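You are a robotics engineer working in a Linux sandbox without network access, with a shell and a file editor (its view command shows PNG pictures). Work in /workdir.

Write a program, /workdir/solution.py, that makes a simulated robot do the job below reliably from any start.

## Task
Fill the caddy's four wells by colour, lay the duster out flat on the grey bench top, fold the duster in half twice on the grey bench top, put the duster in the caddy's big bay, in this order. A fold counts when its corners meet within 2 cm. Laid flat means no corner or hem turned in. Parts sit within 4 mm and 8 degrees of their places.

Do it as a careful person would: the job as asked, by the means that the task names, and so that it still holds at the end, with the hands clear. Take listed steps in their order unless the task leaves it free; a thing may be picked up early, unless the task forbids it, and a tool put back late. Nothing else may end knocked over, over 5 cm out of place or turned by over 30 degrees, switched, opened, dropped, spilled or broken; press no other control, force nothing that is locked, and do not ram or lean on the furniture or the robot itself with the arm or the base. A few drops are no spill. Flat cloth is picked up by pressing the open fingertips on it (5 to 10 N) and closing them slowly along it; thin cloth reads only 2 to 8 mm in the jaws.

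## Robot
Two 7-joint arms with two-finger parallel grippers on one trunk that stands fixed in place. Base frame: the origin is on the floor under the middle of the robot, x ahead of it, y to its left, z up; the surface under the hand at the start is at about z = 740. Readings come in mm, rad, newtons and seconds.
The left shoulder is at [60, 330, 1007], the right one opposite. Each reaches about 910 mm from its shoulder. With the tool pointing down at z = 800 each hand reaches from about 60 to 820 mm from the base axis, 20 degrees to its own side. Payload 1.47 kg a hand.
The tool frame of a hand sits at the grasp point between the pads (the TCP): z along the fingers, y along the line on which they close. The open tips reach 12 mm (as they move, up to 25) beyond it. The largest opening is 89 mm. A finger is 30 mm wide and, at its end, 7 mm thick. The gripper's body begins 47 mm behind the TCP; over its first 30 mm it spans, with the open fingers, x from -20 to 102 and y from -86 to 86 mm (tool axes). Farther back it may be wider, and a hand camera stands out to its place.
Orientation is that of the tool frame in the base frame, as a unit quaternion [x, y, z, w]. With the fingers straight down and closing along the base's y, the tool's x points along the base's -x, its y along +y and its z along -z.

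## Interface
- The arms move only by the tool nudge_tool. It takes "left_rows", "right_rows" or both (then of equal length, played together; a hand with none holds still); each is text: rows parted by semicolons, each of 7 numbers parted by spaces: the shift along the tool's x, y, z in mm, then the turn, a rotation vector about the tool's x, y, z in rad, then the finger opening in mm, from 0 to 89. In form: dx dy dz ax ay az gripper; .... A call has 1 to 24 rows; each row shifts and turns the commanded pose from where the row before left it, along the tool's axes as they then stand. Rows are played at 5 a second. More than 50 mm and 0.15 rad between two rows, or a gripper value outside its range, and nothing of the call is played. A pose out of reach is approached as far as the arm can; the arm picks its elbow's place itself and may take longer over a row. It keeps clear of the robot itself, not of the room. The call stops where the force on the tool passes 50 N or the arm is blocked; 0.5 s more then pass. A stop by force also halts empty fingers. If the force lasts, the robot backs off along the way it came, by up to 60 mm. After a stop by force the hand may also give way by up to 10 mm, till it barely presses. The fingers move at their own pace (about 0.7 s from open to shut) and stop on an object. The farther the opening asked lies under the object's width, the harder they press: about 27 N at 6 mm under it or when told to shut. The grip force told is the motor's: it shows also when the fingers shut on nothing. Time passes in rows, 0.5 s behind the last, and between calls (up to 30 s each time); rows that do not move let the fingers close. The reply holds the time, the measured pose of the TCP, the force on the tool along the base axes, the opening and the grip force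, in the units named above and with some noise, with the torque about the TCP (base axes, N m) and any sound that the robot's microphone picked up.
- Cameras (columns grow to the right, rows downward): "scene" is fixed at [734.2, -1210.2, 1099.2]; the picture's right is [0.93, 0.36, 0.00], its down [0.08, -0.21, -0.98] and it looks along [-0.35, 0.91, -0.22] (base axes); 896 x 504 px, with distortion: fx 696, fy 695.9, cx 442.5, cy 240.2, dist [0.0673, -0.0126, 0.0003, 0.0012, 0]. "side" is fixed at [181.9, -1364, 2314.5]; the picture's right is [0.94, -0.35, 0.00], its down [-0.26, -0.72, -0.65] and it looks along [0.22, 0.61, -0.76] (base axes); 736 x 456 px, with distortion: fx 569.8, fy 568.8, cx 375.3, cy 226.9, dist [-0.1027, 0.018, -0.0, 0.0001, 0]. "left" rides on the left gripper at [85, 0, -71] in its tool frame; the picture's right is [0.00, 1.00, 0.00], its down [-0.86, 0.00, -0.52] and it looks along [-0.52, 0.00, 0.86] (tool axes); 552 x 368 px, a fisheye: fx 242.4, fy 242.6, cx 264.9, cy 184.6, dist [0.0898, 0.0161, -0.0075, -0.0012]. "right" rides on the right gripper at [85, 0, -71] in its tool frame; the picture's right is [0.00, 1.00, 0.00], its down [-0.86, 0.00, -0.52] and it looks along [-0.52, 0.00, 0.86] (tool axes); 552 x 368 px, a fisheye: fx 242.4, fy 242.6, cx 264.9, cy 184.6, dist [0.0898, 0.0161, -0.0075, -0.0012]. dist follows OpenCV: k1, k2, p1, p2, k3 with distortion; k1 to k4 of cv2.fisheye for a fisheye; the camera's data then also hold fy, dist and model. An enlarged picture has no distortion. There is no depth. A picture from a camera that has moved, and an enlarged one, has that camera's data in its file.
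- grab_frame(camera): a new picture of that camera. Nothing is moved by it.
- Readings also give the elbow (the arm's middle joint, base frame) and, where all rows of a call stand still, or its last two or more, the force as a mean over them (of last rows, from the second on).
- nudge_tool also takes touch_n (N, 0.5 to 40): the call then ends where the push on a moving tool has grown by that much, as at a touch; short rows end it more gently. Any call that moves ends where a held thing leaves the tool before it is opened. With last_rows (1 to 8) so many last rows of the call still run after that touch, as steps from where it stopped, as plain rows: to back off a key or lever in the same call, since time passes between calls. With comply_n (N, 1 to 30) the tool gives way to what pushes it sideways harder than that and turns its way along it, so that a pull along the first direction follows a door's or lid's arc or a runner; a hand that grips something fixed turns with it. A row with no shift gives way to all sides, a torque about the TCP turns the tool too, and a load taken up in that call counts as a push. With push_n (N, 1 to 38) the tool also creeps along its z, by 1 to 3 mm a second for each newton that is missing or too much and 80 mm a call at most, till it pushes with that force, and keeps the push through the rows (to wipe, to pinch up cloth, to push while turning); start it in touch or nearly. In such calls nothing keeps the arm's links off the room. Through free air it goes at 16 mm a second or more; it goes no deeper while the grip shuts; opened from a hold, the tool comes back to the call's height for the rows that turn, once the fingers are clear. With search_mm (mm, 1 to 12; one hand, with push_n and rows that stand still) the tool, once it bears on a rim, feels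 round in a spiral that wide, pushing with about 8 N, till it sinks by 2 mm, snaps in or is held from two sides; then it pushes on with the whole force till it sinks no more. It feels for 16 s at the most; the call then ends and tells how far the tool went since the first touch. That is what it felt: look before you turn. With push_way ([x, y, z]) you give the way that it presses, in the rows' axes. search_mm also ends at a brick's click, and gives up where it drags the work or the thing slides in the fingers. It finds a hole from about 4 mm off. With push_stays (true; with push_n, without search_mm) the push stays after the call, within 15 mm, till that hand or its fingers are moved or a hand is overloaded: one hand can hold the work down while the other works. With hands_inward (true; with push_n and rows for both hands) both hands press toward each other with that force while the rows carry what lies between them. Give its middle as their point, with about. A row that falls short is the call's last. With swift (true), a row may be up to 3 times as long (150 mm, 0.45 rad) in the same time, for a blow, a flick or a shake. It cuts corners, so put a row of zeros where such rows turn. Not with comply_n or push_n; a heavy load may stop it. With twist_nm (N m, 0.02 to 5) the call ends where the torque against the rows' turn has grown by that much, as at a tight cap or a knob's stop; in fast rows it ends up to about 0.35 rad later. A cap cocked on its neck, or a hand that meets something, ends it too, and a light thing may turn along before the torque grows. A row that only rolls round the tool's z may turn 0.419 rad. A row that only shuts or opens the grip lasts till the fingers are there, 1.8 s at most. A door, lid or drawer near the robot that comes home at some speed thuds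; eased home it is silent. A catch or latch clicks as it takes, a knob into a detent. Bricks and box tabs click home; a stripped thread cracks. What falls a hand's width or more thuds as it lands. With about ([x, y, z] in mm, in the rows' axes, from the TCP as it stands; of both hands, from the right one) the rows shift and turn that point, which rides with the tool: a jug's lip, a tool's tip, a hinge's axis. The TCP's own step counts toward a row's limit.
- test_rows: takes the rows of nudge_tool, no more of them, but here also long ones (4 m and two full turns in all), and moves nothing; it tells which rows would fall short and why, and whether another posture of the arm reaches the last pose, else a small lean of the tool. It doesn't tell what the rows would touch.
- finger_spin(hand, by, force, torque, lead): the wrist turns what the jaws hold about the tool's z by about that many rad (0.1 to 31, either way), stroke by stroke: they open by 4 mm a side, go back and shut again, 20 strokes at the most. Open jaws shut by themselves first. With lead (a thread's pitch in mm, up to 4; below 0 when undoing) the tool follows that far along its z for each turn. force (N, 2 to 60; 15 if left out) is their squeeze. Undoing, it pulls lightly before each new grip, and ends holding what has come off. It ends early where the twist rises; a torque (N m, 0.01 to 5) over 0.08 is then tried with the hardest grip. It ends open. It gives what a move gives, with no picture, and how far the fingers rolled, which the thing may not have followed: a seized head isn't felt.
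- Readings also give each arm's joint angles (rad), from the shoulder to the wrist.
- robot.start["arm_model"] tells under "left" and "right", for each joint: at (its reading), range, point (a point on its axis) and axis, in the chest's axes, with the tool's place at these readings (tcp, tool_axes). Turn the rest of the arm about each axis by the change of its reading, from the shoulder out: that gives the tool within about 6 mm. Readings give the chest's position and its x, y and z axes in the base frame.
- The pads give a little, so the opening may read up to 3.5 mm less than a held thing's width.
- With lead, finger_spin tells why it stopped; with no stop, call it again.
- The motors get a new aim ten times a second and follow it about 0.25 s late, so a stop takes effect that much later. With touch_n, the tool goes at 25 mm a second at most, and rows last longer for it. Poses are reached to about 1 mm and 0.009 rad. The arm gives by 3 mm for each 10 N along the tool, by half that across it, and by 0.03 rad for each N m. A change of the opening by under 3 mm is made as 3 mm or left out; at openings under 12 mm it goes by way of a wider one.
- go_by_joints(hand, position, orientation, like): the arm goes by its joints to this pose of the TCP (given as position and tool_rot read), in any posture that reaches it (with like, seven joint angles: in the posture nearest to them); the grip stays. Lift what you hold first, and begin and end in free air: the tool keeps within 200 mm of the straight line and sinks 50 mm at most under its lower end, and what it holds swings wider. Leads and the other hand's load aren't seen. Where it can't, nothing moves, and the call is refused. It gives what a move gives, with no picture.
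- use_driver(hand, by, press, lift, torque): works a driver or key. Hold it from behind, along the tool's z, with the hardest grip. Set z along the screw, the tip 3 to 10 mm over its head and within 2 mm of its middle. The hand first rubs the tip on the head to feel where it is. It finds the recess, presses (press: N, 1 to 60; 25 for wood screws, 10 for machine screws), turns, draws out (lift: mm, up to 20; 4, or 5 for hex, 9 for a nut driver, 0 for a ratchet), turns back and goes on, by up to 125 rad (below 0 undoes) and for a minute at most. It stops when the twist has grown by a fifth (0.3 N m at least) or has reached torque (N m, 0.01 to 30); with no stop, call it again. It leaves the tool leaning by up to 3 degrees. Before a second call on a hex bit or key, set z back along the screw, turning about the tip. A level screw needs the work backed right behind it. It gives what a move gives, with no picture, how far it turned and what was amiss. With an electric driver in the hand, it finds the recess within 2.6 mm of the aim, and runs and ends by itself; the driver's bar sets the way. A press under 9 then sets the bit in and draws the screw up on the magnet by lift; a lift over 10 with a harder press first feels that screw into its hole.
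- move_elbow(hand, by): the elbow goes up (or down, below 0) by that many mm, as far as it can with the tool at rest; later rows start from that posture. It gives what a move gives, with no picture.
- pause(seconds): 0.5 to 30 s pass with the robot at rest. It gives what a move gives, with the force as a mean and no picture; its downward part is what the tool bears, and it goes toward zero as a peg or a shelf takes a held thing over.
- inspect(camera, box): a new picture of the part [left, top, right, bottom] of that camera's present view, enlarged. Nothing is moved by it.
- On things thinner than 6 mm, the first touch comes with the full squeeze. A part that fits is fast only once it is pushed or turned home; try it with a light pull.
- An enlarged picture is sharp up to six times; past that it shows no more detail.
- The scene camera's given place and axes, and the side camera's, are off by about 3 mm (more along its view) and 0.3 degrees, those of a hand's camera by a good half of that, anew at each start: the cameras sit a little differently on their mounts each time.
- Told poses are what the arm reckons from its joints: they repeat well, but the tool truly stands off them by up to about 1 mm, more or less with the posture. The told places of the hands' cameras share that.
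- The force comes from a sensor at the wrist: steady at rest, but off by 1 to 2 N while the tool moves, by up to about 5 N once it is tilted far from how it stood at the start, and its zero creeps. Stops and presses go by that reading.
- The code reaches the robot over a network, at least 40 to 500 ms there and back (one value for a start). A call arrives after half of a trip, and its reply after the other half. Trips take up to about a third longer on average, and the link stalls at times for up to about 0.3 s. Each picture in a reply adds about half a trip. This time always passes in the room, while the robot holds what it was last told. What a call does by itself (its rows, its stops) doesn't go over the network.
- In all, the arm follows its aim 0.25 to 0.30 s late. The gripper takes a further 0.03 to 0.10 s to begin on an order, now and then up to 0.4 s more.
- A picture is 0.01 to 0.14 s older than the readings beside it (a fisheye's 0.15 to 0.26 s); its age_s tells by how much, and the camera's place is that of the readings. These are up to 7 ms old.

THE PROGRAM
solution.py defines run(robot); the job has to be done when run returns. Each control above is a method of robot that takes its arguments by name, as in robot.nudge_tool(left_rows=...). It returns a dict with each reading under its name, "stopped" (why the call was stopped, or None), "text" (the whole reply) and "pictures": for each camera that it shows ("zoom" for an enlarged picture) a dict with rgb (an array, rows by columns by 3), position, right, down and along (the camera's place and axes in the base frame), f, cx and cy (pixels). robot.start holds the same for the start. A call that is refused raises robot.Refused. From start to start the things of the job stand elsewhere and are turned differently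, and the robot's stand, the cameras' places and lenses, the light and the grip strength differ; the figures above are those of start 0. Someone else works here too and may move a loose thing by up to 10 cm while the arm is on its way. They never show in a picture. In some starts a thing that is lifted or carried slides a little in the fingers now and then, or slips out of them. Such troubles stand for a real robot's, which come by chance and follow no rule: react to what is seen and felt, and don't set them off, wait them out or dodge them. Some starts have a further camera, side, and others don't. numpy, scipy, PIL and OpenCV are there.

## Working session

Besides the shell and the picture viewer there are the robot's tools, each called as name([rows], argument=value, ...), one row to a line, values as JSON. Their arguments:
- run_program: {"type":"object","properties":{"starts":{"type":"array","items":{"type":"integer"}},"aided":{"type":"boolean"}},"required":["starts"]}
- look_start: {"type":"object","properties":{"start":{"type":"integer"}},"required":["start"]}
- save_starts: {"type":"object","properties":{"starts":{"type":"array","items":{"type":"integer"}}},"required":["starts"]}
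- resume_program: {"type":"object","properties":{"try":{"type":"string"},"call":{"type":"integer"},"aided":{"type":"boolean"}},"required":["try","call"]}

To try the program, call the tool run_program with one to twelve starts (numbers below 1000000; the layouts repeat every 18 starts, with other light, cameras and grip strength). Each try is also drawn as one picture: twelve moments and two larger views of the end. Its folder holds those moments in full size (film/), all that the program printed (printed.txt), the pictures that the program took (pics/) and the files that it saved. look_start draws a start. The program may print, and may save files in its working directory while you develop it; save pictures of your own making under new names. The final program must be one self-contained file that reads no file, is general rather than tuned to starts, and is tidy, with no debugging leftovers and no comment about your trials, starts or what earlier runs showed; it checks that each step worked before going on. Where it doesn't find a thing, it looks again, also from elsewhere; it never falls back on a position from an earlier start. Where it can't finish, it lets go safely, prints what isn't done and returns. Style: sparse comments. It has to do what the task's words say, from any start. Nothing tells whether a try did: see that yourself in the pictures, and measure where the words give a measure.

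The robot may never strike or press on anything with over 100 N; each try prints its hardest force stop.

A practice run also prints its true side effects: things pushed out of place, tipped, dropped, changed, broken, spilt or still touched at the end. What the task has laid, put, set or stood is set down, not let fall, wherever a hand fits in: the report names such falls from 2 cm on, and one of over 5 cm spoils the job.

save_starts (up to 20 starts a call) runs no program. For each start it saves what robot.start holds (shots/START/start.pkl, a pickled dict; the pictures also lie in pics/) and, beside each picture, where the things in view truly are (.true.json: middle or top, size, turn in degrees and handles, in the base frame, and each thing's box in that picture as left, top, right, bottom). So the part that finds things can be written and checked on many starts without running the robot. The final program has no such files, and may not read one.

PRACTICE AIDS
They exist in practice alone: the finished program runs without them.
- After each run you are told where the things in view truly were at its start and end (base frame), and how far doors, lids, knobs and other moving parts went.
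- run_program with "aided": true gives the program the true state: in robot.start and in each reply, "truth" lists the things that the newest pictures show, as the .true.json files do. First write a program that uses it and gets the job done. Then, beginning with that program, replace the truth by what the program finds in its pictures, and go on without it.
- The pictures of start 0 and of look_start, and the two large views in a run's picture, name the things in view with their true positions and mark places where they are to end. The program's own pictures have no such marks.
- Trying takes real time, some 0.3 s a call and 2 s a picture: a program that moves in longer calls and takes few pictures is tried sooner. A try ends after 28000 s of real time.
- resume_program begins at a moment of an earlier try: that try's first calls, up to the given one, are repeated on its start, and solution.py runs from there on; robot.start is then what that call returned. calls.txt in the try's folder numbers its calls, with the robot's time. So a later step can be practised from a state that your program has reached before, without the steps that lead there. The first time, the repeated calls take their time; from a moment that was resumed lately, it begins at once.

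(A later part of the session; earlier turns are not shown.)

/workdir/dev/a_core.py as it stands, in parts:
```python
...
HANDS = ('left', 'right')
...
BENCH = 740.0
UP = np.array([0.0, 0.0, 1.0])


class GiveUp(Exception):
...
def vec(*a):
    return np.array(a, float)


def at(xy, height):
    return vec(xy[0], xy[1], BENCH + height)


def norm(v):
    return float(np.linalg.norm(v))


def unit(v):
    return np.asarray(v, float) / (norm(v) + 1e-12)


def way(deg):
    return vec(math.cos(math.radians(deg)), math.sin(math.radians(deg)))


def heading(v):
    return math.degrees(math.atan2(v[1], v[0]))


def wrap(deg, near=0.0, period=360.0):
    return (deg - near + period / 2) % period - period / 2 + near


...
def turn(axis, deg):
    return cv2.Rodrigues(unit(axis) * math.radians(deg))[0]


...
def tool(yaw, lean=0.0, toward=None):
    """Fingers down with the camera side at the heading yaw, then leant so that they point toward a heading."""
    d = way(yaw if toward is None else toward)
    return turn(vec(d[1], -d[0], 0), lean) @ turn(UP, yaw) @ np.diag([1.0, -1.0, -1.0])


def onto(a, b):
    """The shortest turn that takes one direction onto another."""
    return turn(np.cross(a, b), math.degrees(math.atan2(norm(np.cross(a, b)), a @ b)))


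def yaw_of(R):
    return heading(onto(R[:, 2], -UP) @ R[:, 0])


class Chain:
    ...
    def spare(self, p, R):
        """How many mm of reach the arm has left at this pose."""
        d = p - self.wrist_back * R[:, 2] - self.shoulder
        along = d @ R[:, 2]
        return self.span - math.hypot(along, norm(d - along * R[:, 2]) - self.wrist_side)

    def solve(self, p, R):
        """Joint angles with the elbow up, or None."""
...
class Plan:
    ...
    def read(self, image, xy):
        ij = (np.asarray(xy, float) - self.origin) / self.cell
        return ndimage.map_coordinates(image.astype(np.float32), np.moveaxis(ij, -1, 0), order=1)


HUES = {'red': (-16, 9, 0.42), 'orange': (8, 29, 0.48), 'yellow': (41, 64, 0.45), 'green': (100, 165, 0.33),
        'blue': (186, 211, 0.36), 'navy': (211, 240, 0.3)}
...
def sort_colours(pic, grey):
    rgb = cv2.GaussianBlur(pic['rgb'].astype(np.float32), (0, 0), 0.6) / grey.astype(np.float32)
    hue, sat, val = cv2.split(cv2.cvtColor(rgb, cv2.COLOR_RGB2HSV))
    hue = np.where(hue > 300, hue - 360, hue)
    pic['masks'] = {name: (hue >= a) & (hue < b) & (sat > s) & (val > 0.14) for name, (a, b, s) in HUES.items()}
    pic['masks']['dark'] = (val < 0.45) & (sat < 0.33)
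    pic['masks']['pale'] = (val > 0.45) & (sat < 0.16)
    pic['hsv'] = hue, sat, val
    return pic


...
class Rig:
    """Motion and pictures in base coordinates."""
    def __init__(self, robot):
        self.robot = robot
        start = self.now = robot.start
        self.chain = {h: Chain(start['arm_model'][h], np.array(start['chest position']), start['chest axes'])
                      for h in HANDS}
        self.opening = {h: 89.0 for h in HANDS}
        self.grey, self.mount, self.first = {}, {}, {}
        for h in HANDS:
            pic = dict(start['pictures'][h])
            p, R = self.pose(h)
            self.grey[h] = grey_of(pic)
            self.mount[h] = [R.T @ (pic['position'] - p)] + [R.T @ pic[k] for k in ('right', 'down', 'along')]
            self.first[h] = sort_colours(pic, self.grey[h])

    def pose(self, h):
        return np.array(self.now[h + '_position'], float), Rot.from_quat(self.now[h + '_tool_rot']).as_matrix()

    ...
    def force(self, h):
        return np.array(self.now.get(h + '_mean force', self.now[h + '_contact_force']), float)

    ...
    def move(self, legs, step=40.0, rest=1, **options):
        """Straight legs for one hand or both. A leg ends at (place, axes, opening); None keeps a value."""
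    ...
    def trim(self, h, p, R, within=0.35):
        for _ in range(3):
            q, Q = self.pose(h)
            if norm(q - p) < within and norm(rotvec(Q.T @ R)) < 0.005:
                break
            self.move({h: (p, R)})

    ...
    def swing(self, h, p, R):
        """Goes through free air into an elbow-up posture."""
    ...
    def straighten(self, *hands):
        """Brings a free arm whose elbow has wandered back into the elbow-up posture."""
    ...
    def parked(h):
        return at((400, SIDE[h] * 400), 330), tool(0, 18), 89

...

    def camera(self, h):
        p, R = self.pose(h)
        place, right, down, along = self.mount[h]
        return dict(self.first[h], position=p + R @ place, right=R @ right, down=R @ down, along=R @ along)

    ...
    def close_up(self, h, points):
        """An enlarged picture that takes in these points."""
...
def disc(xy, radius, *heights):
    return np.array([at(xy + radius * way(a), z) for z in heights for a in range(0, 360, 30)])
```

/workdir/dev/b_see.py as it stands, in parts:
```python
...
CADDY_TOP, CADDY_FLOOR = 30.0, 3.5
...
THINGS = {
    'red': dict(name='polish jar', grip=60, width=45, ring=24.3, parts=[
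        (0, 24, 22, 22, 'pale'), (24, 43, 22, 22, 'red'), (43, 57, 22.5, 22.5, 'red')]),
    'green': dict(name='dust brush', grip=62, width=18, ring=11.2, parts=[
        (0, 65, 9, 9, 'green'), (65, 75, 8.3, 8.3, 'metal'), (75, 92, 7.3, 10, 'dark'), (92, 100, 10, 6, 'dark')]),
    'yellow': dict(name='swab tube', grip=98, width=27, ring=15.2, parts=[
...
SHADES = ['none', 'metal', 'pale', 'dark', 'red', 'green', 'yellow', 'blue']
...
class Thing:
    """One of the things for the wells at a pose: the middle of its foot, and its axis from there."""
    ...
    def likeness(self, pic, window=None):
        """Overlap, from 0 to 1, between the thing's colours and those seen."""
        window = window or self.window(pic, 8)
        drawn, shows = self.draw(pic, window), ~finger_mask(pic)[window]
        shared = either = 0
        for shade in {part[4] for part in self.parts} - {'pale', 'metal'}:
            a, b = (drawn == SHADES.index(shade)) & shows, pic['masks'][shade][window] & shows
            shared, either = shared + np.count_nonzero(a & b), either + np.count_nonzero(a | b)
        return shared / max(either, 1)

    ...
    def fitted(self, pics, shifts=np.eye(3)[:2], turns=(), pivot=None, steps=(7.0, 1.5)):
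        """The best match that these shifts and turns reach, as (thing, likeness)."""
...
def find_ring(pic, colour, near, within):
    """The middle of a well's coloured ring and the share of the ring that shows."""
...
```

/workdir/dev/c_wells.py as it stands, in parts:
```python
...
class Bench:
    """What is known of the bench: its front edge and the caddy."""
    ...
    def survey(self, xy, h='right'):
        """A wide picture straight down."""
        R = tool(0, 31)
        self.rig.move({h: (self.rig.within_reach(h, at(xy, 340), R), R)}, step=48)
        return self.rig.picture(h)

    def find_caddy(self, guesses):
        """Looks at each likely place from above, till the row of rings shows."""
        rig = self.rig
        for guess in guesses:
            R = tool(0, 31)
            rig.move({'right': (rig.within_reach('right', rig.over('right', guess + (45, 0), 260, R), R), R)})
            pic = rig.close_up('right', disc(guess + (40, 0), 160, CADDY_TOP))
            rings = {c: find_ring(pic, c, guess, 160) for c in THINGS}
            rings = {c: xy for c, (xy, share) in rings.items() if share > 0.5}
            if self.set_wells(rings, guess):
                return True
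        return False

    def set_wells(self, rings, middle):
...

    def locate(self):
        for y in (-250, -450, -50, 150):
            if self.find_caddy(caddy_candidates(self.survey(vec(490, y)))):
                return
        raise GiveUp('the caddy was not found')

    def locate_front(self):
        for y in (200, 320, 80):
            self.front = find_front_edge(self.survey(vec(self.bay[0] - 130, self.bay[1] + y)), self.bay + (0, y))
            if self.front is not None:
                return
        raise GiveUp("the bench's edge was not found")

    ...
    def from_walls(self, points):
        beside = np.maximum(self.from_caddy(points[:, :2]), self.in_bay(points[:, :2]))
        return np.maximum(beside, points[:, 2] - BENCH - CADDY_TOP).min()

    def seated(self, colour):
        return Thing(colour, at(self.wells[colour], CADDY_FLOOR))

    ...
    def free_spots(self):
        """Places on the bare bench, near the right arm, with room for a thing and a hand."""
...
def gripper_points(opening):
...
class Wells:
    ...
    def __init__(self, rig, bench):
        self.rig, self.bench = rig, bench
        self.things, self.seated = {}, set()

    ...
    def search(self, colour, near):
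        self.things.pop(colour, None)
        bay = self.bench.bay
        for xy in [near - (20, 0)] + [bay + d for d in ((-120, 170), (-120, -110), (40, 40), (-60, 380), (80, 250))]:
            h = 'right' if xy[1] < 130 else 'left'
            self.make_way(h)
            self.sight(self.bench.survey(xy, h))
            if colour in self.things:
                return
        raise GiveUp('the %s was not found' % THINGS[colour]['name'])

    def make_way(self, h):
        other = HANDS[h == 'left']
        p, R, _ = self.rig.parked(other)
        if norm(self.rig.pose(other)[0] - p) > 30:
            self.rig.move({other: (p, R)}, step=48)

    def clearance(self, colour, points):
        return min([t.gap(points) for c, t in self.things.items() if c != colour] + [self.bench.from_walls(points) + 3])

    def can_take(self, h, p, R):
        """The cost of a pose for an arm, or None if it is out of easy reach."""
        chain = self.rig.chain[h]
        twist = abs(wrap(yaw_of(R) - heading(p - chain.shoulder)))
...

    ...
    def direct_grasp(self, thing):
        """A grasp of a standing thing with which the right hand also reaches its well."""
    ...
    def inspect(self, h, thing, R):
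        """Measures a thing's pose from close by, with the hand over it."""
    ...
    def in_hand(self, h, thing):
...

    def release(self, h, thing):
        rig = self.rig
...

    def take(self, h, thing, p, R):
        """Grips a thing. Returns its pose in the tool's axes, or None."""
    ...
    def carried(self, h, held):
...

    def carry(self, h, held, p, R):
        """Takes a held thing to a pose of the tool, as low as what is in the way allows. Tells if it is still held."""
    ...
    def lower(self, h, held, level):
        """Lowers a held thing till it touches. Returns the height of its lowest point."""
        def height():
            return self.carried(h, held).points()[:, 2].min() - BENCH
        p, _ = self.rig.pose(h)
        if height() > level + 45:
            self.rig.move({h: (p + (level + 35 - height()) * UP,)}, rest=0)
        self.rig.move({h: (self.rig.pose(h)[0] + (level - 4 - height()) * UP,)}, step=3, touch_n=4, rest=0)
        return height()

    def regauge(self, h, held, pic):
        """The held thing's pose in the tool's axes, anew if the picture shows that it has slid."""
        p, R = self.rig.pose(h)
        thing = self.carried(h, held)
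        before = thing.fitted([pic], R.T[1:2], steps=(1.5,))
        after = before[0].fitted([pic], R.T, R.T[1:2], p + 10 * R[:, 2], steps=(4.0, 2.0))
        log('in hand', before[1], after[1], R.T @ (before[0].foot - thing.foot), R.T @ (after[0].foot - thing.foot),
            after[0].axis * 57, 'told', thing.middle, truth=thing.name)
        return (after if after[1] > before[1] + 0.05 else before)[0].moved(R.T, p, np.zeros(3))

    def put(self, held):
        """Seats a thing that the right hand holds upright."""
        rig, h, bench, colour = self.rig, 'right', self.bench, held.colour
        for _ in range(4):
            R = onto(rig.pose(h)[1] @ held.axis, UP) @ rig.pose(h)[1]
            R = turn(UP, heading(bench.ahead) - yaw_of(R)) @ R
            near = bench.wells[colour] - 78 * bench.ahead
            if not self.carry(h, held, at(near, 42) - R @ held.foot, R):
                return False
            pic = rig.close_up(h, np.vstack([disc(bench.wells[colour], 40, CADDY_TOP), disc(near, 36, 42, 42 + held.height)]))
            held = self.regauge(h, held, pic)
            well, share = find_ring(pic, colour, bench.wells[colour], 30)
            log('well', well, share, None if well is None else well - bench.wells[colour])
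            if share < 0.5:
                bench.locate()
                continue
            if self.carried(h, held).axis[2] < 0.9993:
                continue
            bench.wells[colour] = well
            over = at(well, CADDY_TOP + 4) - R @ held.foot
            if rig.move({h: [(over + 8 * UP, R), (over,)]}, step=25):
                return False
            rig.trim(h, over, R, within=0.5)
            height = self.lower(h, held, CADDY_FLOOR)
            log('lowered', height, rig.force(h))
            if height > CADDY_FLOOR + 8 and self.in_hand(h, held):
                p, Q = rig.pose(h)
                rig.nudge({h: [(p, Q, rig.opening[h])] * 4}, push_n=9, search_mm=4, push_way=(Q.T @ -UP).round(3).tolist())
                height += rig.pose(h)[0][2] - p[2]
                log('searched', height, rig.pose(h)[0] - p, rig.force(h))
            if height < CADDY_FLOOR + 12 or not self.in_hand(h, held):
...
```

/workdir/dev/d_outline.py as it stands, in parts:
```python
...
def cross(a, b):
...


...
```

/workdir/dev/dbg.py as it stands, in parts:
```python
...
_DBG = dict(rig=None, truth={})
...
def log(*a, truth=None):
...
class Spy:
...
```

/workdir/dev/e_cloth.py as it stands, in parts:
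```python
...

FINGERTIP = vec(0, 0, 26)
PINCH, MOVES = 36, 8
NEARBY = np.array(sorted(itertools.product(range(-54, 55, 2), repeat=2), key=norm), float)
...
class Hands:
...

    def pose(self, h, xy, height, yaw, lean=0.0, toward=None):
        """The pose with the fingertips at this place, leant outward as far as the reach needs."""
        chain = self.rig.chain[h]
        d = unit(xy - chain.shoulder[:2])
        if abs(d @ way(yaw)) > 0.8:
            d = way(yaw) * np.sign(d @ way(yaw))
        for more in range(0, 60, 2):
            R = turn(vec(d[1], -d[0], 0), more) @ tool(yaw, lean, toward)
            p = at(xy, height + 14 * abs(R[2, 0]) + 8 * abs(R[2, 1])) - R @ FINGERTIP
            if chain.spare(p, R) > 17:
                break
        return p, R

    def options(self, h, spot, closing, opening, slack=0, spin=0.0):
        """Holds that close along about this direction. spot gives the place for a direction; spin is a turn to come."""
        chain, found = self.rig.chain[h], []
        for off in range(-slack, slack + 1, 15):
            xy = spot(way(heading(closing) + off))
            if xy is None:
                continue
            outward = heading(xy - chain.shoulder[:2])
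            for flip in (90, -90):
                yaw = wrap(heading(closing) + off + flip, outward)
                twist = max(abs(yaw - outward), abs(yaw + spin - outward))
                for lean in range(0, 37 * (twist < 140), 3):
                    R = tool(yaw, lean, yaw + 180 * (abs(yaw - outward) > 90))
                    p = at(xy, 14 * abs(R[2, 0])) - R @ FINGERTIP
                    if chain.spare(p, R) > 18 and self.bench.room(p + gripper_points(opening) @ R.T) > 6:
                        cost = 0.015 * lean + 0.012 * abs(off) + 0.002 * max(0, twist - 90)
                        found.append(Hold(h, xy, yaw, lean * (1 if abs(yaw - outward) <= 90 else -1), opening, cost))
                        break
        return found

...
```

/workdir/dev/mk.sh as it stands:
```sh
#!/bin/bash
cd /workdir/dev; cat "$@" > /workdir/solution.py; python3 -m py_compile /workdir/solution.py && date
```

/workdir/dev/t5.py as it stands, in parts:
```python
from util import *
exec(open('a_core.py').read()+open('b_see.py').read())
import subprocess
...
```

View /workdir/v/a.png

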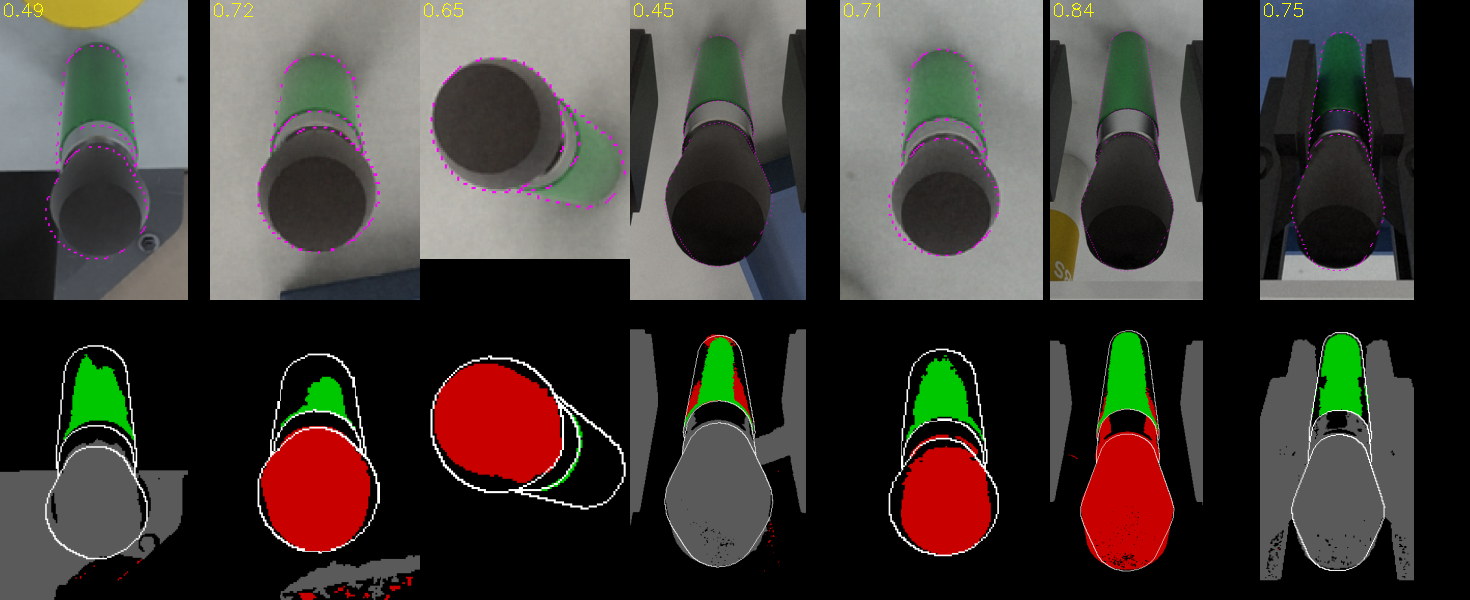

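```bash
cd /workdir/dev; python3 - <<'E'
s=open('a_core.py').read()
s=s.replace("'green': (100, 165, 0.33)","'green': (100, 165, 0.15)").replace("(val < 0.45) & (sat < 0.33)","(val < 0.48) & (sat < 0.33) & ~pic['masks']['green']")
s=s.replace("(val > 0.45) & (sat < 0.16)","(val > 0.48) & (sat < 0.16)")
open('a_core.py','w').write(s)
s=open('b_see.py').read()
s=s.replace("return shared / max(either, 1)","return shared / max(either, 0.6 * np.count_nonzero(drawn == SHADES.index(self.colour)), 1)")
open('b_see.py','w').write(s)
s=open('c_wells.py').read()
a=s.index("    def regauge")
s=s[:a]+'''    def regauge(self, h, held, pic):
        """The held thing's pose in the tool's axes as a picture shows it, with any slide along its axis."""
        p, R = self.rig.pose(h)
        thing = self.carried(h, held)
        seen, score = thing.fitted([pic], np.array([R[:, 1], thing.axis]), steps=(5.0, 1.5))
        slide, aside = (seen.foot - thing.foot) @ thing.axis, (seen.foot - thing.foot) @ R[:, 1]
        log('in hand', score, slide, aside, 'told', thing.middle, truth=thing.name)
        if score < 0.5:
            return held
        return Thing(held.colour, held.foot + vec(0, aside, 0) + held.axis * slide * (slide < -2.5), held.axis)

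    def put(self, held):
        """Seats a thing that the right hand holds upright. If it does not go in, it is stood in the big bay."""
        rig, h, bench, colour = self.rig, 'right', self.bench, held.colour
        for _ in range(3):
            R = onto(rig.pose(h)[1] @ held.axis, UP) @ rig.pose(h)[1]
            R = turn(UP, heading(bench.ahead) - yaw_of(R)) @ R
            near = bench.wells[colour] - 78 * bench.ahead
            if not self.carry(h, held, at(near, 44) - R @ held.foot, R):
                return False
            pic = rig.close_up(h, np.vstack([disc(bench.wells[colour], 40, CADDY_TOP), disc(near, 36, 30, 44 + held.height)]))
            well, share = find_ring(pic, colour, bench.wells[colour], 30)
            log('well', well, share, None if well is None else well - bench.wells[colour])
            if share > 0.5:
                break
            self.find_caddy_again()
        else:
            return False
        bench.shift(well - bench.wells[colour])
        self.things.update({c: bench.seated(c) for c in self.seated})
        held = self.regauge(h, held, pic)
        over = at(well, CADDY_TOP + 7) - R @ held.foot
        if rig.move({h: [(at(near, 44) - R @ held.foot, R), (over + 7 * UP,), (over,)]}, step=25):
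            return False
        rig.trim(h, over, R, within=0.5)
        height = self.lower(h, held, CADDY_FLOOR)
        log('lowered', height, rig.force(h))
        if height < CADDY_FLOOR + 10 or not self.in_hand(h, held):
            self.release(h, bench.seated(colour))
            return self.is_seated(colour, rig.close_up(h, disc(well, 50, 0, held.height)))
        if not rig.move({h: [(over + 12 * UP,), (at(bench.bay + 15 * bench.ahead, 49) - R @ held.foot,)]}, step=20):
            self.set_down(h, held)
        return False

    def find_caddy_again(self):
        self.rig.move({'right': (at(self.rig.pose('right')[0], 250),)})
        self.bench.locate()
        self.things.update({c: self.bench.seated(c) for c in self.seated})

    def set_down(self, h, held):
        self.lower(h, held, self.bench.level(self.carried(h, held).xy))
        thing = self.things[held.colour] = self.carried(h, held)
        self.release(h, thing)

    def is_seated(self, colour, pic):
        meant = self.bench.seated(colour)
        seen, score = meant.fitted([pic])
        log('seated?', seen.xy - meant.xy, score, truth=meant.name)
        return score > 0.5 and norm(seen.xy - meant.xy) < 8

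    def placings(self, h, thing, p, R, axis, spots):
        """Ways to set a gripped thing down with its axis at this slope: (cost, place, axes of the tool), best first.
        One that has to stay lying gets its foot turned away from the robot, so that the next grip can stand it up."""
        M0, options = onto(thing.axis, axis), []
        if (M0 @ thing.axis) @ axis < 0.99 or (M0 @ R)[2, 2] > -0.6:
            return []
        for (rank, xy), spin in itertools.product(enumerate(spots), range(-180, 180, 20)):
            M = turn(UP, spin) @ M0
            middle = at(xy, 12 + (thing.height / 2 if axis[2] else thing.radius))
            q, Q = middle + M @ (p - thing.middle), M @ R
            strain = self.can_take(h, q, Q)
            if strain is not None:
                points = q + gripper_points(thing.width + 10) @ Q.T
                facing = 0 if axis[2] else abs(wrap(heading(-M @ thing.axis) - heading(q - self.rig.chain[h].shoulder)))
                if self.clearance(thing.colour, points) > 15 and points[:, 2].min() > BENCH + 12 and facing < 50:
                    options.append((strain + 0.5 * rank + 0.1 * facing + 0.02 * abs(spin), q, Q))
        return sorted(options, key=lambda v: v[0])

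    def plan_shift(self, thing, spots):
        """A hand, a grasp and a placing that leave a thing in the open: standing if one move can do that."""
        grasps = sorted(((cost, h, p, R) for h in HANDS for cost, gap, p, R in self.grasps(h, thing) if gap > 3.5),
                        key=lambda v: v[0])
        for stand in (True, False):
            tried = 0
            for _, h, p, R in grasps:
                level, chain = unit(np.cross(R[:, 1], UP)), self.rig.chain[h]
                axes = [a for a in ([UP] if stand else [level, -level]) if (onto(thing.axis, a) @ R)[2, 2] < -0.6]
                tried += bool(axes)
                if tried > 25:
                    break
                for _, q, Q in (v for axis in axes for v in self.placings(h, thing, p, R, axis, spots)[:2]):
                    if chain.solve(p, R) is not None and chain.solve(q, Q) is not None:
                        log('shift plan', h, stand, p, yaw_of(R), R[2, 2], q, yaw_of(Q), Q[2, 2])
                        return h, (p, R), (q, Q)
        return None

    def roll(self, h, thing):
        """Rolls a lying thing that the fingers cannot get round toward more room, with the closed fingertips."""
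        rig = self.rig
        aside = unit(np.cross(thing.axis, UP))
        aside = max(aside, -aside, key=lambda d: self.clearance(thing.colour, thing.points() + 25 * d).clip(max=20)
                    - 0.1 * norm(thing.middle + 25 * d - rig.chain[h].shoulder))
        top = thing.middle[2] + thing.radius - BENCH
        yaw = wrap(heading(aside) + 90, heading(thing.middle - rig.chain[h].shoulder), 180)
        for offset in range(-4, 9, 2):
            p, R = rig.fingertips(h, thing.xy + offset * aside[:2], top, yaw)
            if self.bench.from_walls(p + gripper_points(0) @ R.T) > 1.5:
                break
        rig.move({h: [(at(p, self.HOVER), R, 0), (p + 14 * UP,)]})
        rig.move({h: (p - 6 * UP,)}, step=3, touch_n=3, rest=0)
        p, _ = rig.pose(h)
        log('roll', offset, p, rig.force(h))
        rig.move({h: [(p + 36 * aside,), (p + 36 * aside + 12 * UP,)]}, step=3, rest=0)
        rig.move({h: (at(p, self.HOVER),)})

    def nearer_hand(self, thing):
        return 'right' if norm(thing.xy - self.rig.chain['right'].shoulder[:2]) < 770 or thing.xy[1] < 0 else 'left'

    def shift(self, colour):
        """Moves a thing that has fallen over, stands too far off or is in the way into the open."""
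        rig, thing = self.rig, self.things[colour]
        self.make_way('right')
        spots = self.bench.free_spots()
        h = self.nearer_hand(thing)
        for _ in range(2):
            thing = self.inspect(h, thing, tool(heading(thing.middle - rig.chain[h].shoulder), 24))
            plan = thing and self.plan_shift(thing, spots)
            if not plan or plan[0] == h:
                break
            h = plan[0]
        if thing and not plan and not thing.upright:
            self.roll(h, thing)
        elif plan:
            h, grasp, placing = plan
            self.make_way(h)
            held = self.take(h, thing, *grasp)
            if held and self.carry(h, held, *placing):
                self.set_down(h, held)
                rig.move({h: (at(rig.pose(h)[0], 260), tool(0, 24))})
                rig.straighten(h)
                return True
        return False

    def step(self, colour):
        """Brings a thing into its well, or at least nearer to that. Tells whether all is where it is thought to be."""
        thing = self.things[colour]
        grasp = self.direct_grasp(thing)
        if grasp:
            thing = self.inspect('right', thing, grasp[2])
            if thing is None:
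                return False
            grasp = self.direct_grasp(thing)
        if not grasp:
            return self.shift(colour)
        log('grasp', grasp[0], yaw_of(grasp[2]))
        loose = [t for c, t in self.things.items() if c != colour and c not in self.seated and norm(t.xy - thing.xy) < 85]
        if grasp[0] < 3 and loose:
            return self.shift(min(loose, key=lambda t: norm(t.xy - thing.xy)).colour)
        held = self.take('right', thing, *grasp[1:])
        if held and self.put(held):
            self.seated.add(colour)
            self.things[colour] = self.bench.seated(colour)
        return colour in self.seated

    def fill(self):
        """Returns the things that are not in their wells."""
        rig, lost = self.rig, set()
        near = self.bench.bay + (-130, 150)
        for colour in THINGS:
            for _ in range(9):
                for missing in [c for c in THINGS if c not in self.things and c not in lost]:
                    if missing not in self.things and not self.search(missing, near):
                        lost.add(missing)
                if colour in self.seated | lost:
                    break
                if not self.step(colour):
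                    h = min(HANDS, key=lambda h: rig.pose(h)[0][2])
                    near = rig.pose(h)[0][:2]
                    rig.move({h: (at(near, 220),)})
                    del self.things[colour]
        return [THINGS[c]['name'] for c in THINGS if c not in self.seated]
'''
s=s.replace("""        self.things.pop(colour, None)
        bay = self.bench.bay
        for xy in [near - (20, 0)] + [bay + d for d in ((-120, 170), (-120, -110), (40, 40), (-60, 380), (80, 250))]:""","""        bay = self.bench.bay
        for xy in [near - (20, 0)] + [bay + d for d in ((-60, -60), (-120, 260), (-150, -150), (60, 100), (-40, 420), (80, 300))]:""")
s=s.replace("""                return
        raise GiveUp('the %s was not found' % THINGS[colour]['name'])
""","""                return True
        return False
""")
s=s.replace("""    def locate(self):""","""    def shift(self, by):
        self.wells = {c: xy + by for c, xy in self.wells.items()}
        self.bay, self.caddy_side = self.bay + by, self.caddy_side + by[1]

    def locate(self):""")
s=s.replace("step=3, touch_n=4, rest=0","step=3, touch_n=3.5, rest=0")
s=s.replace("""min([t.gap(points) for c, t in self.things.items() if c != colour] + [self.bench.from_walls(points) + 3])""","""np.min([t.gap(points) for c, t in self.things.items() if c != colour] + [self.bench.from_walls(points) + 3])""")
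open('c_wells.py','w').write(s)

s=open('a_core.py').read()
s=s.replace('''    def camera(self, h):
''','''    def fingertips(self, h, xy, height, yaw, lean=0.0, toward=None):
        """The pose with the closed fingertips at this place, leant outward as far as the reach needs."""
        chain = self.chain[h]
        d = unit(xy - chain.shoulder[:2])
        if abs(d @ way(yaw)) > 0.8:
            d = way(yaw) * np.sign(d @ way(yaw))
        for more in range(0, 60, 2):
            R = turn(vec(d[1], -d[0], 0), more) @ tool(yaw, lean, toward)
            p = at(xy, height + 14 * abs(R[2, 0]) + 8 * abs(R[2, 1])) - R @ FINGERTIP
            if chain.spare(p, R) > 17:
                break
        return p, R

    def camera(self, h):
''')
s=s.replace("UP = np.array([0.0, 0.0, 1.0])\n","UP = np.array([0.0, 0.0, 1.0])\nFINGERTIP = np.array([0.0, 0.0, 26.0])\n")
open('a_core.py','w').write(s)
s=open('e_cloth.py').read()
a=s.index("    def pose(self, h, xy"); b=s.index("    def options")
s=s[:a]+s[b:]
s=s.replace("FINGERTIP = vec(0, 0, 26)\n","").replace("self.pose(","self.rig.fingertips(")
open('e_cloth.py','w').write(s)
E
cat > m4.py <<'E'


def topple(w, colour, where, az):
    """dev only: lays a standing thing down somewhere."""
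    rig = w.rig
    thing = w.things[colour]
    gap, p, R = w.direct_grasp(thing)
    thing = w.inspect('right', thing, R)
    for _, gap, p, R in w.grasps('right', thing):
        if R[2, 2] > -0.7:
            break
    p = p - (thing.grip - 0.62 * thing.height) * UP
    held = w.take('right', thing, p, R)
    if not held:
        return
    Q = tool(az, -42)
    q = at(where, 60)
    w.carry('right', held, q, Q)
    w.set_down('right', held)
    del w.things[colour]
    rig.move({'right': (at(where, 260), tool(0, 24))})


def run(robot):
    rig = _DBG['rig'] = Rig(Spy(robot))
    bench = Bench(rig)
    rig.swing('left', *rig.parked('left')[:2])
    rig.swing('right', at((490, -250), 340), tool(0, 31))
    bench.locate()
    bench.locate_front()
    w = Wells(rig, bench)
    print(w.fill())
    bench.survey(bench.bay + (-50, 0))
E
./mk.sh a_core.py dbg.py b_see.py c_wells.py m4.py; cd ..; python3 dev/t11.py green 016_start0:29 016_start9:27 016_start9:29 016_start9:33 016_start2:28 016_start2:34 016_start2:37; grep -B2 "not taken" runs/016_start6/log.txt | cut -c1-140
```

```text
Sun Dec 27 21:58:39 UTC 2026
[64 132s 236w] grasp 10.2 43.0
[67 139s 245w] between fingers [0.1 0. ] 0.49
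[67 139s 245w] not taken None
--
[77 156s 271w] grasp 10.2 43.0
[80 163s 281w] between fingers [ 0.3 -0.1] 0.49
[80 163s 281w] not taken None
```

View /workdir/v/a.png

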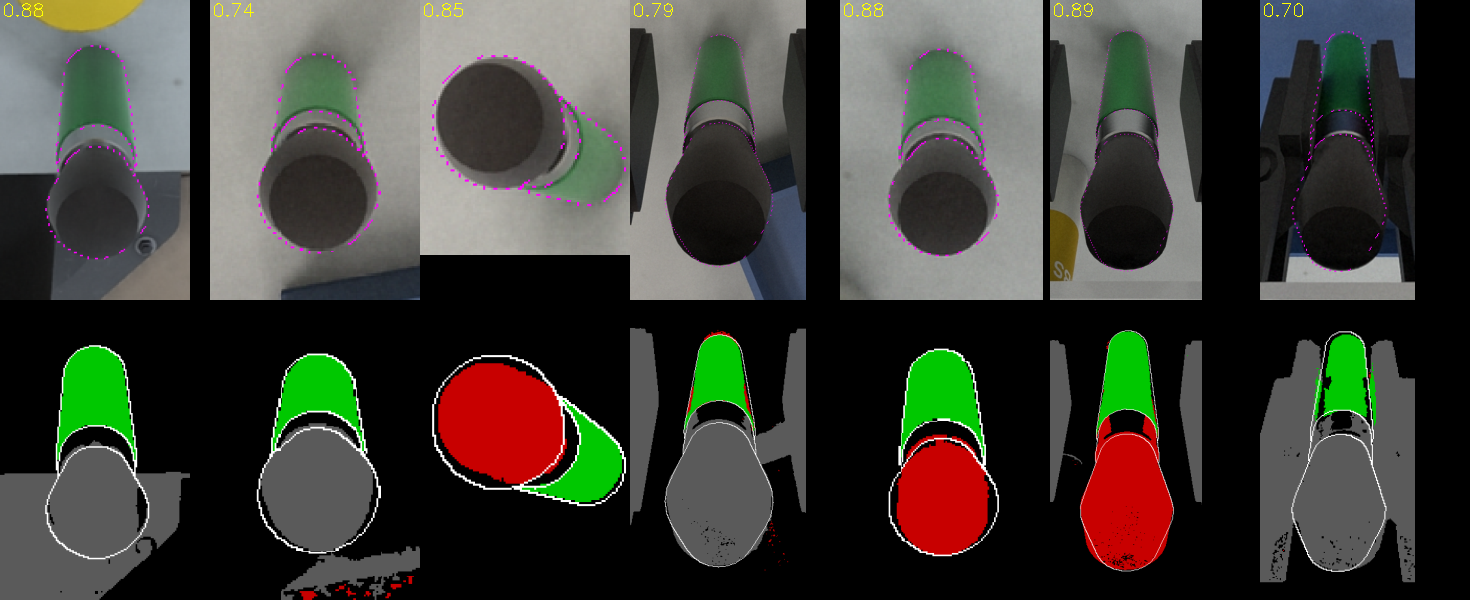

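```bash
cd /workdir/dev; python3 - <<'E'
s=open('c_wells.py').read()
s=s.replace("""        if score < 0.5:
            return held
        return Thing(held.colour, held.foot + vec(0, aside, 0) + held.axis * slide * (slide < -2.5), held.axis)
""","""        if score < 0.5:
            return held
        self.asides.append((aside, score ** 10))
        aside = np.average([v for v, _ in self.asides], weights=[w for _, w in self.asides])
        return Thing(held.colour, held.foot + vec(0, aside, 0) + held.axis * slide * (slide < -2.5), held.axis)
""")
s=s.replace("self.things, self.seated = {}, set()","self.things, self.seated, self.asides = {}, set(), []")
s=s.replace('''"""The held thing's pose in the tool's axes as a picture shows it, with any slide along its axis."""''','''"""The held thing's pose in the tool's axes as the camera sees it, with any slide along its axis."""''')
open('c_wells.py','w').write(s)
E
./mk.sh a_core.py dbg.py b_see.py c_wells.py m4.py
cat > wsum.py <<'E'
import sys,re,glob
for r in sorted(glob.glob('/workdir/runs/%s_start*'%sys.argv[1]),key=lambda r:int(r.split('start')[1])):
    out=[]
    for l in open(r+'/log.txt'):
        n=l.split()[0][1:]
        if 'gripped' in l: out.append('| w'+l.split()[4][:2])
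        if 'left the tool' in l and '!' in l: out.append('SLIP@'+re.search(r'row (\d+)',l)[1]+'#'+n)
        if 'not taken' in l: out.append('NT#'+n)
        if 'shift plan' in l: out.append('SHIFT#'+n)
        if '] roll' in l: out.append('ROLL#'+n)
        if '] inspect' in l:
            v=l.split('|')[0].split()
            if v[-1]=='2' or float(v[-2])<0.7: out.append('i%s/%s'%(v[-2],v[-1]))
        if 'in hand' in l:
            v=l.split()
            t=[float(v) for v in re.search(r'told \[(.*?)\]',l)[1].split()]; m=re.search(r'TRUE (\S+) (\S+)',l)
            out.append('%s s%.0f a%.1f'%(v[5],float(v[6]),float(v[7]))+(' z%.0f t%s'%(float(m[1].split(',')[2])-t[2],m[2]) if m else ''))
        if 'lowered' in l: out.append('L%.0f'%float(l.split()[4]))
        if 'seated?' in l: out.append(l.split('|')[0].split()[-1])
        if '] bay' in l or 'wells done' in l: break
    print(r.split('start')[1],' '.join(out))
E
```

```text
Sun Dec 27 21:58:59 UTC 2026
```

run_program(starts=[0,3,4,6,8,9,14,15], aided=true)

```text
start 0: the program ran to its end; ended at 312 s after 196 calls; force stops 0; side effects: none; picture: runs/017_start0/film.png
truly, at the start (base frame, mm): screen spray middle [337.0, -456.0, 800.0], turned 122.0 degrees; swab tube middle [368.0, -121.0, 789.0], turned -180.0 degrees; dust brush middle [317.0, -123.0, 790.0], turned -99.0 degrees; polish jar middle [344.0, -540.0, 768.0], turned 64.0 degrees; duster middle [518.0, 184.0, 758.0], its own corners [[518.0, 269.0, 756.0], [561.0, 202.0, 741.0], [414.0, 86.0, 741.0], [501.0, 249.0, 751.0]], 25% lying open; grey bench top top [635.0, -30.0, 740.0], turned -90.0 degrees; caddy's big bay top [488.0, -375.0, 744.0], turned -90.0 degrees; cleaning caddy middle [520.0, -375.0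, 755.0], turned -90.0 degrees; scrap tray middle [475.0, -748.0, 752.0], turned 0.0 degrees
truly, at the end (base frame, mm): screen spray middle [617.0, -304.0, 804.0], turned -128.0 degrees; swab tube middle [618.0, -350.0, 793.0], turned -165.0 degrees; dust brush middle [317.0, -123.0, 790.0], turned -99.0 degrees; polish jar middle [617.0, -442.0, 772.0], turned 10.0 degrees; duster middle [518.0, 184.0, 758.0], its own corners [[518.0, 269.0, 756.0], [561.0, 202.0, 741.0], [414.0, 86.0, 741.0], [501.0, 249.0, 751.0]], 25% lying open; grey bench top top [635.0, -30.0, 740.0], turned -90.0 degrees; caddy's big bay top [489.0, -375.0, 744.0], turned -90.0 degrees; cleaning caddy middle [520.0, -375.0, 755.0], turned -90.0 degrees
['dust brush']

start 3: the program ran to its end; ended at 331 s after 231 calls; force stops 0; side effects: none; picture: runs/017_start3/film.png
truly, at the start (base frame, mm): screen spray middle [540.0, -475.0, 800.0], turned -111.0 degrees; swab tube middle [541.0, -168.0, 789.0], turned 96.0 degrees; dust brush middle [439.0, -160.0, 790.0], turned -111.0 degrees; polish jar middle [446.0, -286.0, 768.0], turned -95.0 degrees; duster middle [620.0, 327.0, 763.0], its own corners [[626.0, 426.0, 746.0], [672.0, 351.0, 743.0], [528.0, 239.0, 741.0], [592.0, 375.0, 781.0]], 17% lying open; grey bench top top [735.0, 20.0, 740.0], turned -90.0 degrees; caddy's big bay top [588.0, -325.0, 744.0], turned -90.0 degrees; cleaning caddy middle [620.0, -325.0, 755.0], turned -90.0 degrees
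truly, at the end (base frame, mm): screen spray middle [711.0, -252.0, 804.0], turned -95.0 degrees; swab tube middle [711.0, -302.0, 793.0], turned 77.0 degrees; dust brush middle [711.0, -342.0, 794.0], turned -146.0 degrees; polish jar middle [712.0, -392.0, 772.0], turned -92.0 degrees; duster middle [620.0, 327.0, 763.0], its own corners [[626.0, 426.0, 746.0], [672.0, 351.0, 743.0], [528.0, 239.0, 741.0], [592.0, 375.0, 781.0]], 17% lying open; grey bench top top [735.0, 20.0, 740.0], turned -90.0 degrees; caddy's big bay top [584.0, -325.0, 744.0], turned -90.0 degrees; cleaning caddy middle [616.0, -325.0, 755.0], turned -90.0 degrees
[]

start 4: the program ran to its end; ended at 1156 s after 654 calls; force stops 0; side effects: none; picture: runs/017_start4/film.png
truly, at the start (base frame, mm): screen spray middle [446.0, -302.0, 800.0], turned 163.0 degrees; swab tube middle [599.0, -120.0, 789.0], turned -100.0 degrees; dust brush middle [576.0, -69.0, 790.0], turned -128.0 degrees; polish jar middle [436.0, -18.0, 768.0], turned -1.0 degrees; duster middle [532.0, 388.0, 763.0], its own corners [[545.0, 486.0, 741.0], [590.0, 412.0, 742.0], [426.0, 300.0, 741.0], [521.0, 433.0, 797.0]], 18% lying open; grey bench top top [735.0, 70.0, 740.0], turned -90.0 degrees; caddy's big bay top [588.0, -275.0, 744.0], turned -90.0 degrees; cleaning caddy middle [620.0, -275.0, 755.0], turned -90.0 degrees
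truly, at the end (base frame, mm): screen spray middle [719.0, -203.0, 804.0], turned 163.0 degrees; swab tube middle [598.0, -326.0, 757.0], turned 128.0 degrees; dust brush middle [542.0, -330.0, 754.0], turned -46.0 degrees; polish jar middle [561.0, -270.0, 772.0], turned -90.0 degrees; duster middle [532.0, 388.0, 763.0], its own corners [[545.0, 486.0, 741.0], [590.0, 412.0, 742.0], [426.0, 300.0, 741.0], [521.0, 433.0, 797.0]], 18% lying open; grey bench top top [735.0, 70.0, 740.0], turned -90.0 degrees; caddy's big bay top [589.0, -275.0, 744.0], turned -90.0 degrees; cleaning caddy middle [621.0, -275.0, 755.0], turned -90.0 degrees
['polish jar', 'dust brush', 'swab tube']

start 6: the program ran to its end; ended at 192 s after 110 calls; force stops 0; side effects: none; picture: runs/017_start6/film.png
truly, at the start (base frame, mm): screen spray middle [516.0, -205.0, 800.0], turned -105.0 degrees; swab tube middle [574.0, -26.0, 789.0], turned -76.0 degrees; dust brush middle [637.0, -53.0, 790.0], turned -124.0 degrees; polish jar middle [535.0, -364.0, 768.0], turned -99.0 degrees; duster middle [666.0, 370.0, 761.0], its own corners [[684.0, 479.0, 748.0], [723.0, 392.0, 744.0], [567.0, 286.0, 741.0], [638.0, 406.0, 786.0]], 18% lying open; grey bench top top [835.0, 70.0, 740.0], turned -90.0 degrees; caddy's big bay top [688.0, -275.0, 744.0], turned -90.0 degrees
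truly, at the end (base frame, mm): screen spray middle [815.0, -203.0, 804.0], turned -121.0 degrees; swab tube middle [815.0, -250.0, 793.0], turned -105.0 degrees; dust brush middle [815.0, -293.0, 794.0], turned -114.0 degrees; polish jar middle [816.0, -343.0, 772.0], turned -95.0 degrees; duster middle [666.0, 370.0, 761.0], its own corners [[684.0, 479.0, 748.0], [723.0, 392.0, 744.0], [567.0, 286.0, 741.0], [638.0, 406.0, 786.0]], 18% lying open; grey bench top top [835.0, 70.0, 740.0], turned -90.0 degrees; caddy's big bay top [688.0, -275.0, 744.0], turned -90.0 degrees; cleaning caddy middle [719.0, -275.0, 755.0], turned -90.0 degrees
[]

start 8: the program ran to its end; ended at 110 s after 73 calls; force stops 0; side effects: none; picture: runs/017_start8/film.png
truly, at the start (base frame, mm): screen spray middle [492.0, -357.0, 800.0], turned 153.0 degrees; swab tube middle [437.0, 70.0, 789.0], turned -46.0 degrees; dust brush middle [427.0, -100.0, 790.0], turned -77.0 degrees; polish jar middle [513.0, 111.0, 768.0], turned -4.0 degrees; duster middle [623.0, 407.0, 763.0], its own corners [[648.0, 505.0, 745.0], [681.0, 422.0, 743.0], [524.0, 328.0, 741.0], [613.0, 468.0, 742.0]], 23% lying open; grey bench top top [735.0, 170.0, 740.0], turned -90.0 degrees; caddy's big bay top [588.0, -175.0, 744.0], turned -90.0 degrees; cleaning caddy middle [620.0, -175.0, 755.0], turned -90.0 degrees
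truly, at the end (base frame, mm): screen spray middle [718.0, -102.0, 804.0], turned 155.0 degrees; swab tube middle [717.0, -151.0, 793.0], turned -99.0 degrees; dust brush middle [716.0, -192.0, 794.0], turned -108.0 degrees; polish jar middle [718.0, -242.0, 772.0], turned -48.0 degrees; duster middle [623.0, 407.0, 763.0], its own corners [[648.0, 505.0, 745.0], [681.0, 422.0, 743.0], [524.0, 328.0, 741.0], [613.0, 468.0, 742.0]], 23% lying open; grey bench top top [735.0, 170.0, 740.0], turned -90.0 degrees; caddy's big bay top [588.0, -175.0, 744.0], turned -90.0 degrees; cleaning caddy middle [620.0, -175.0, 755.0], turned -90.0 degrees
[]

start 9: the program ran to its end; ended at 215 s after 141 calls; force stops 0; side effects: none; picture: runs/017_start9/film.png
truly, at the start (base frame, mm): screen spray middle [447.0, -119.0, 800.0], turned 83.0 degrees; swab tube middle [594.0, -116.0, 789.0], turned 49.0 degrees; dust brush middle [509.0, -175.0, 790.0], turned -83.0 degrees; polish jar middle [435.0, -305.0, 768.0], turned 42.0 degrees; duster middle [614.0, 326.0, 761.0], its own corners [[638.0, 425.0, 741.0], [677.0, 342.0, 750.0], [513.0, 245.0, 741.0], [598.0, 388.0, 741.0]], 24% lying open; grey bench top top [735.0, 20.0, 740.0], turned -90.0 degrees; caddy's big bay top [588.0, -325.0, 744.0], turned -90.0 degrees; cleaning caddy middle [620.0, -325.0, 755.0], turned -90.0 degrees
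truly, at the end (base frame, mm): screen spray middle [718.0, -252.0, 804.0], turned -54.0 degrees; swab tube middle [718.0, -300.0, 793.0], turned 27.0 degrees; dust brush middle [716.0, -343.0, 794.0], turned -149.0 degrees; polish jar middle [718.0, -392.0, 772.0], turned 35.0 degrees; duster middle [614.0, 326.0, 761.0], its own corners [[638.0, 425.0, 741.0], [677.0, 342.0, 750.0], [513.0, 245.0, 741.0], [598.0, 388.0, 741.0]], 24% lying open; grey bench top top [735.0, 20.0, 740.0], turned -90.0 degrees; caddy's big bay top [588.0, -325.0, 744.0], turned -90.0 degrees; cleaning caddy middle [620.0, -325.0, 755.0], turned -90.0 degrees
[]

start 14: the program ran to its end; ended at 764 s after 461 calls; force stops 0; side effects: none; picture: runs/017_start14/film.png
truly, at the start (base frame, mm): screen spray middle [461.0, -358.0, 800.0], turned 159.0 degrees; swab tube middle [481.0, -300.0, 789.0], turned 145.0 degrees; dust brush middle [489.0, 8.0, 790.0], turned -80.0 degrees; polish jar middle [714.0, 117.0, 768.0], turned -31.0 degrees; duster middle [623.0, 455.0, 759.0], its own corners [[649.0, 542.0, 741.0], [689.0, 471.0, 750.0], [518.0, 374.0, 741.0], [599.0, 517.0, 741.0]], 24% lying open; grey bench top top [785.0, 170.0, 740.0], turned -90.0 degrees; caddy's big bay top [638.0, -175.0, 744.0], turned -90.0 degrees; cleaning caddy middle [670.0, -175.0, 755.0], turned -90.0 degrees
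truly, at the end (base frame, mm): screen spray middle [1000.0, -183.0, 757.0], turned -94.0 degrees; swab tube middle [792.0, -242.0, 757.0], turned -71.0 degrees; dust brush middle [885.0, -212.0, 794.0], turned -128.0 degrees; polish jar middle [841.0, -143.0, 766.0], turned -11.0 degrees; duster middle [623.0, 455.0, 759.0], its own corners [[649.0, 542.0, 741.0], [689.0, 471.0, 750.0], [518.0, 374.0, 741.0], [599.0, 517.0, 741.0]], 24% lying open; grey bench top top [785.0, 170.0, 740.0], turned -90.0 degrees; caddy's big bay top [762.0, -173.0, 744.0], turned -99.0 degrees; cleaning caddy middle [793.0, -178.0, 755.0], turned -99.0 degrees
['polish jar', 'swab tube', 'screen spray']

start 15: the program ran to its end; ended at 467 s after 312 calls; force stops 0; side effects: none; picture: runs/017_start15/film.png
truly, at the start (base frame, mm): screen spray middle [488.0, -541.0, 800.0], turned 26.0 degrees; swab tube middle [562.0, -182.0, 789.0], turned -115.0 degrees; dust brush middle [593.0, -109.0, 790.0], turned -73.0 degrees; polish jar middle [537.0, -101.0, 768.0], turned 7.0 degrees; duster middle [681.0, 301.0, 763.0], its own corners [[687.0, 413.0, 745.0], [737.0, 333.0, 745.0], [617.0, 189.0, 741.0], [641.0, 355.0, 741.0]], 25% lying open; grey bench top top [785.0, 20.0, 740.0], turned -90.0 degrees; caddy's big bay top [638.0, -325.0, 744.0], turned -90.0 degrees; cleaning caddy middle [670.0, -325.0, 755.0], turned -90.0 degrees
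truly, at the end (base frame, mm): screen spray middle [766.0, -254.0, 804.0], turned 52.0 degrees; swab tube middle [766.0, -300.0, 793.0], turned -131.0 degrees; dust brush middle [768.0, -342.0, 794.0], turned -119.0 degrees; polish jar middle [609.0, -324.0, 772.0], turned 36.0 degrees; duster middle [681.0, 301.0, 763.0], its own corners [[687.0, 413.0, 745.0], [737.0, 333.0, 745.0], [617.0, 189.0, 741.0], [641.0, 355.0, 741.0]], 25% lying open; grey bench top top [785.0, 20.0, 740.0], turned -90.0 degrees; caddy's big bay top [638.0, -325.0, 744.0], turned -90.0 degrees; cleaning caddy middle [670.0, -325.0, 755.0], turned -90.0 degrees
['polish jar']
```

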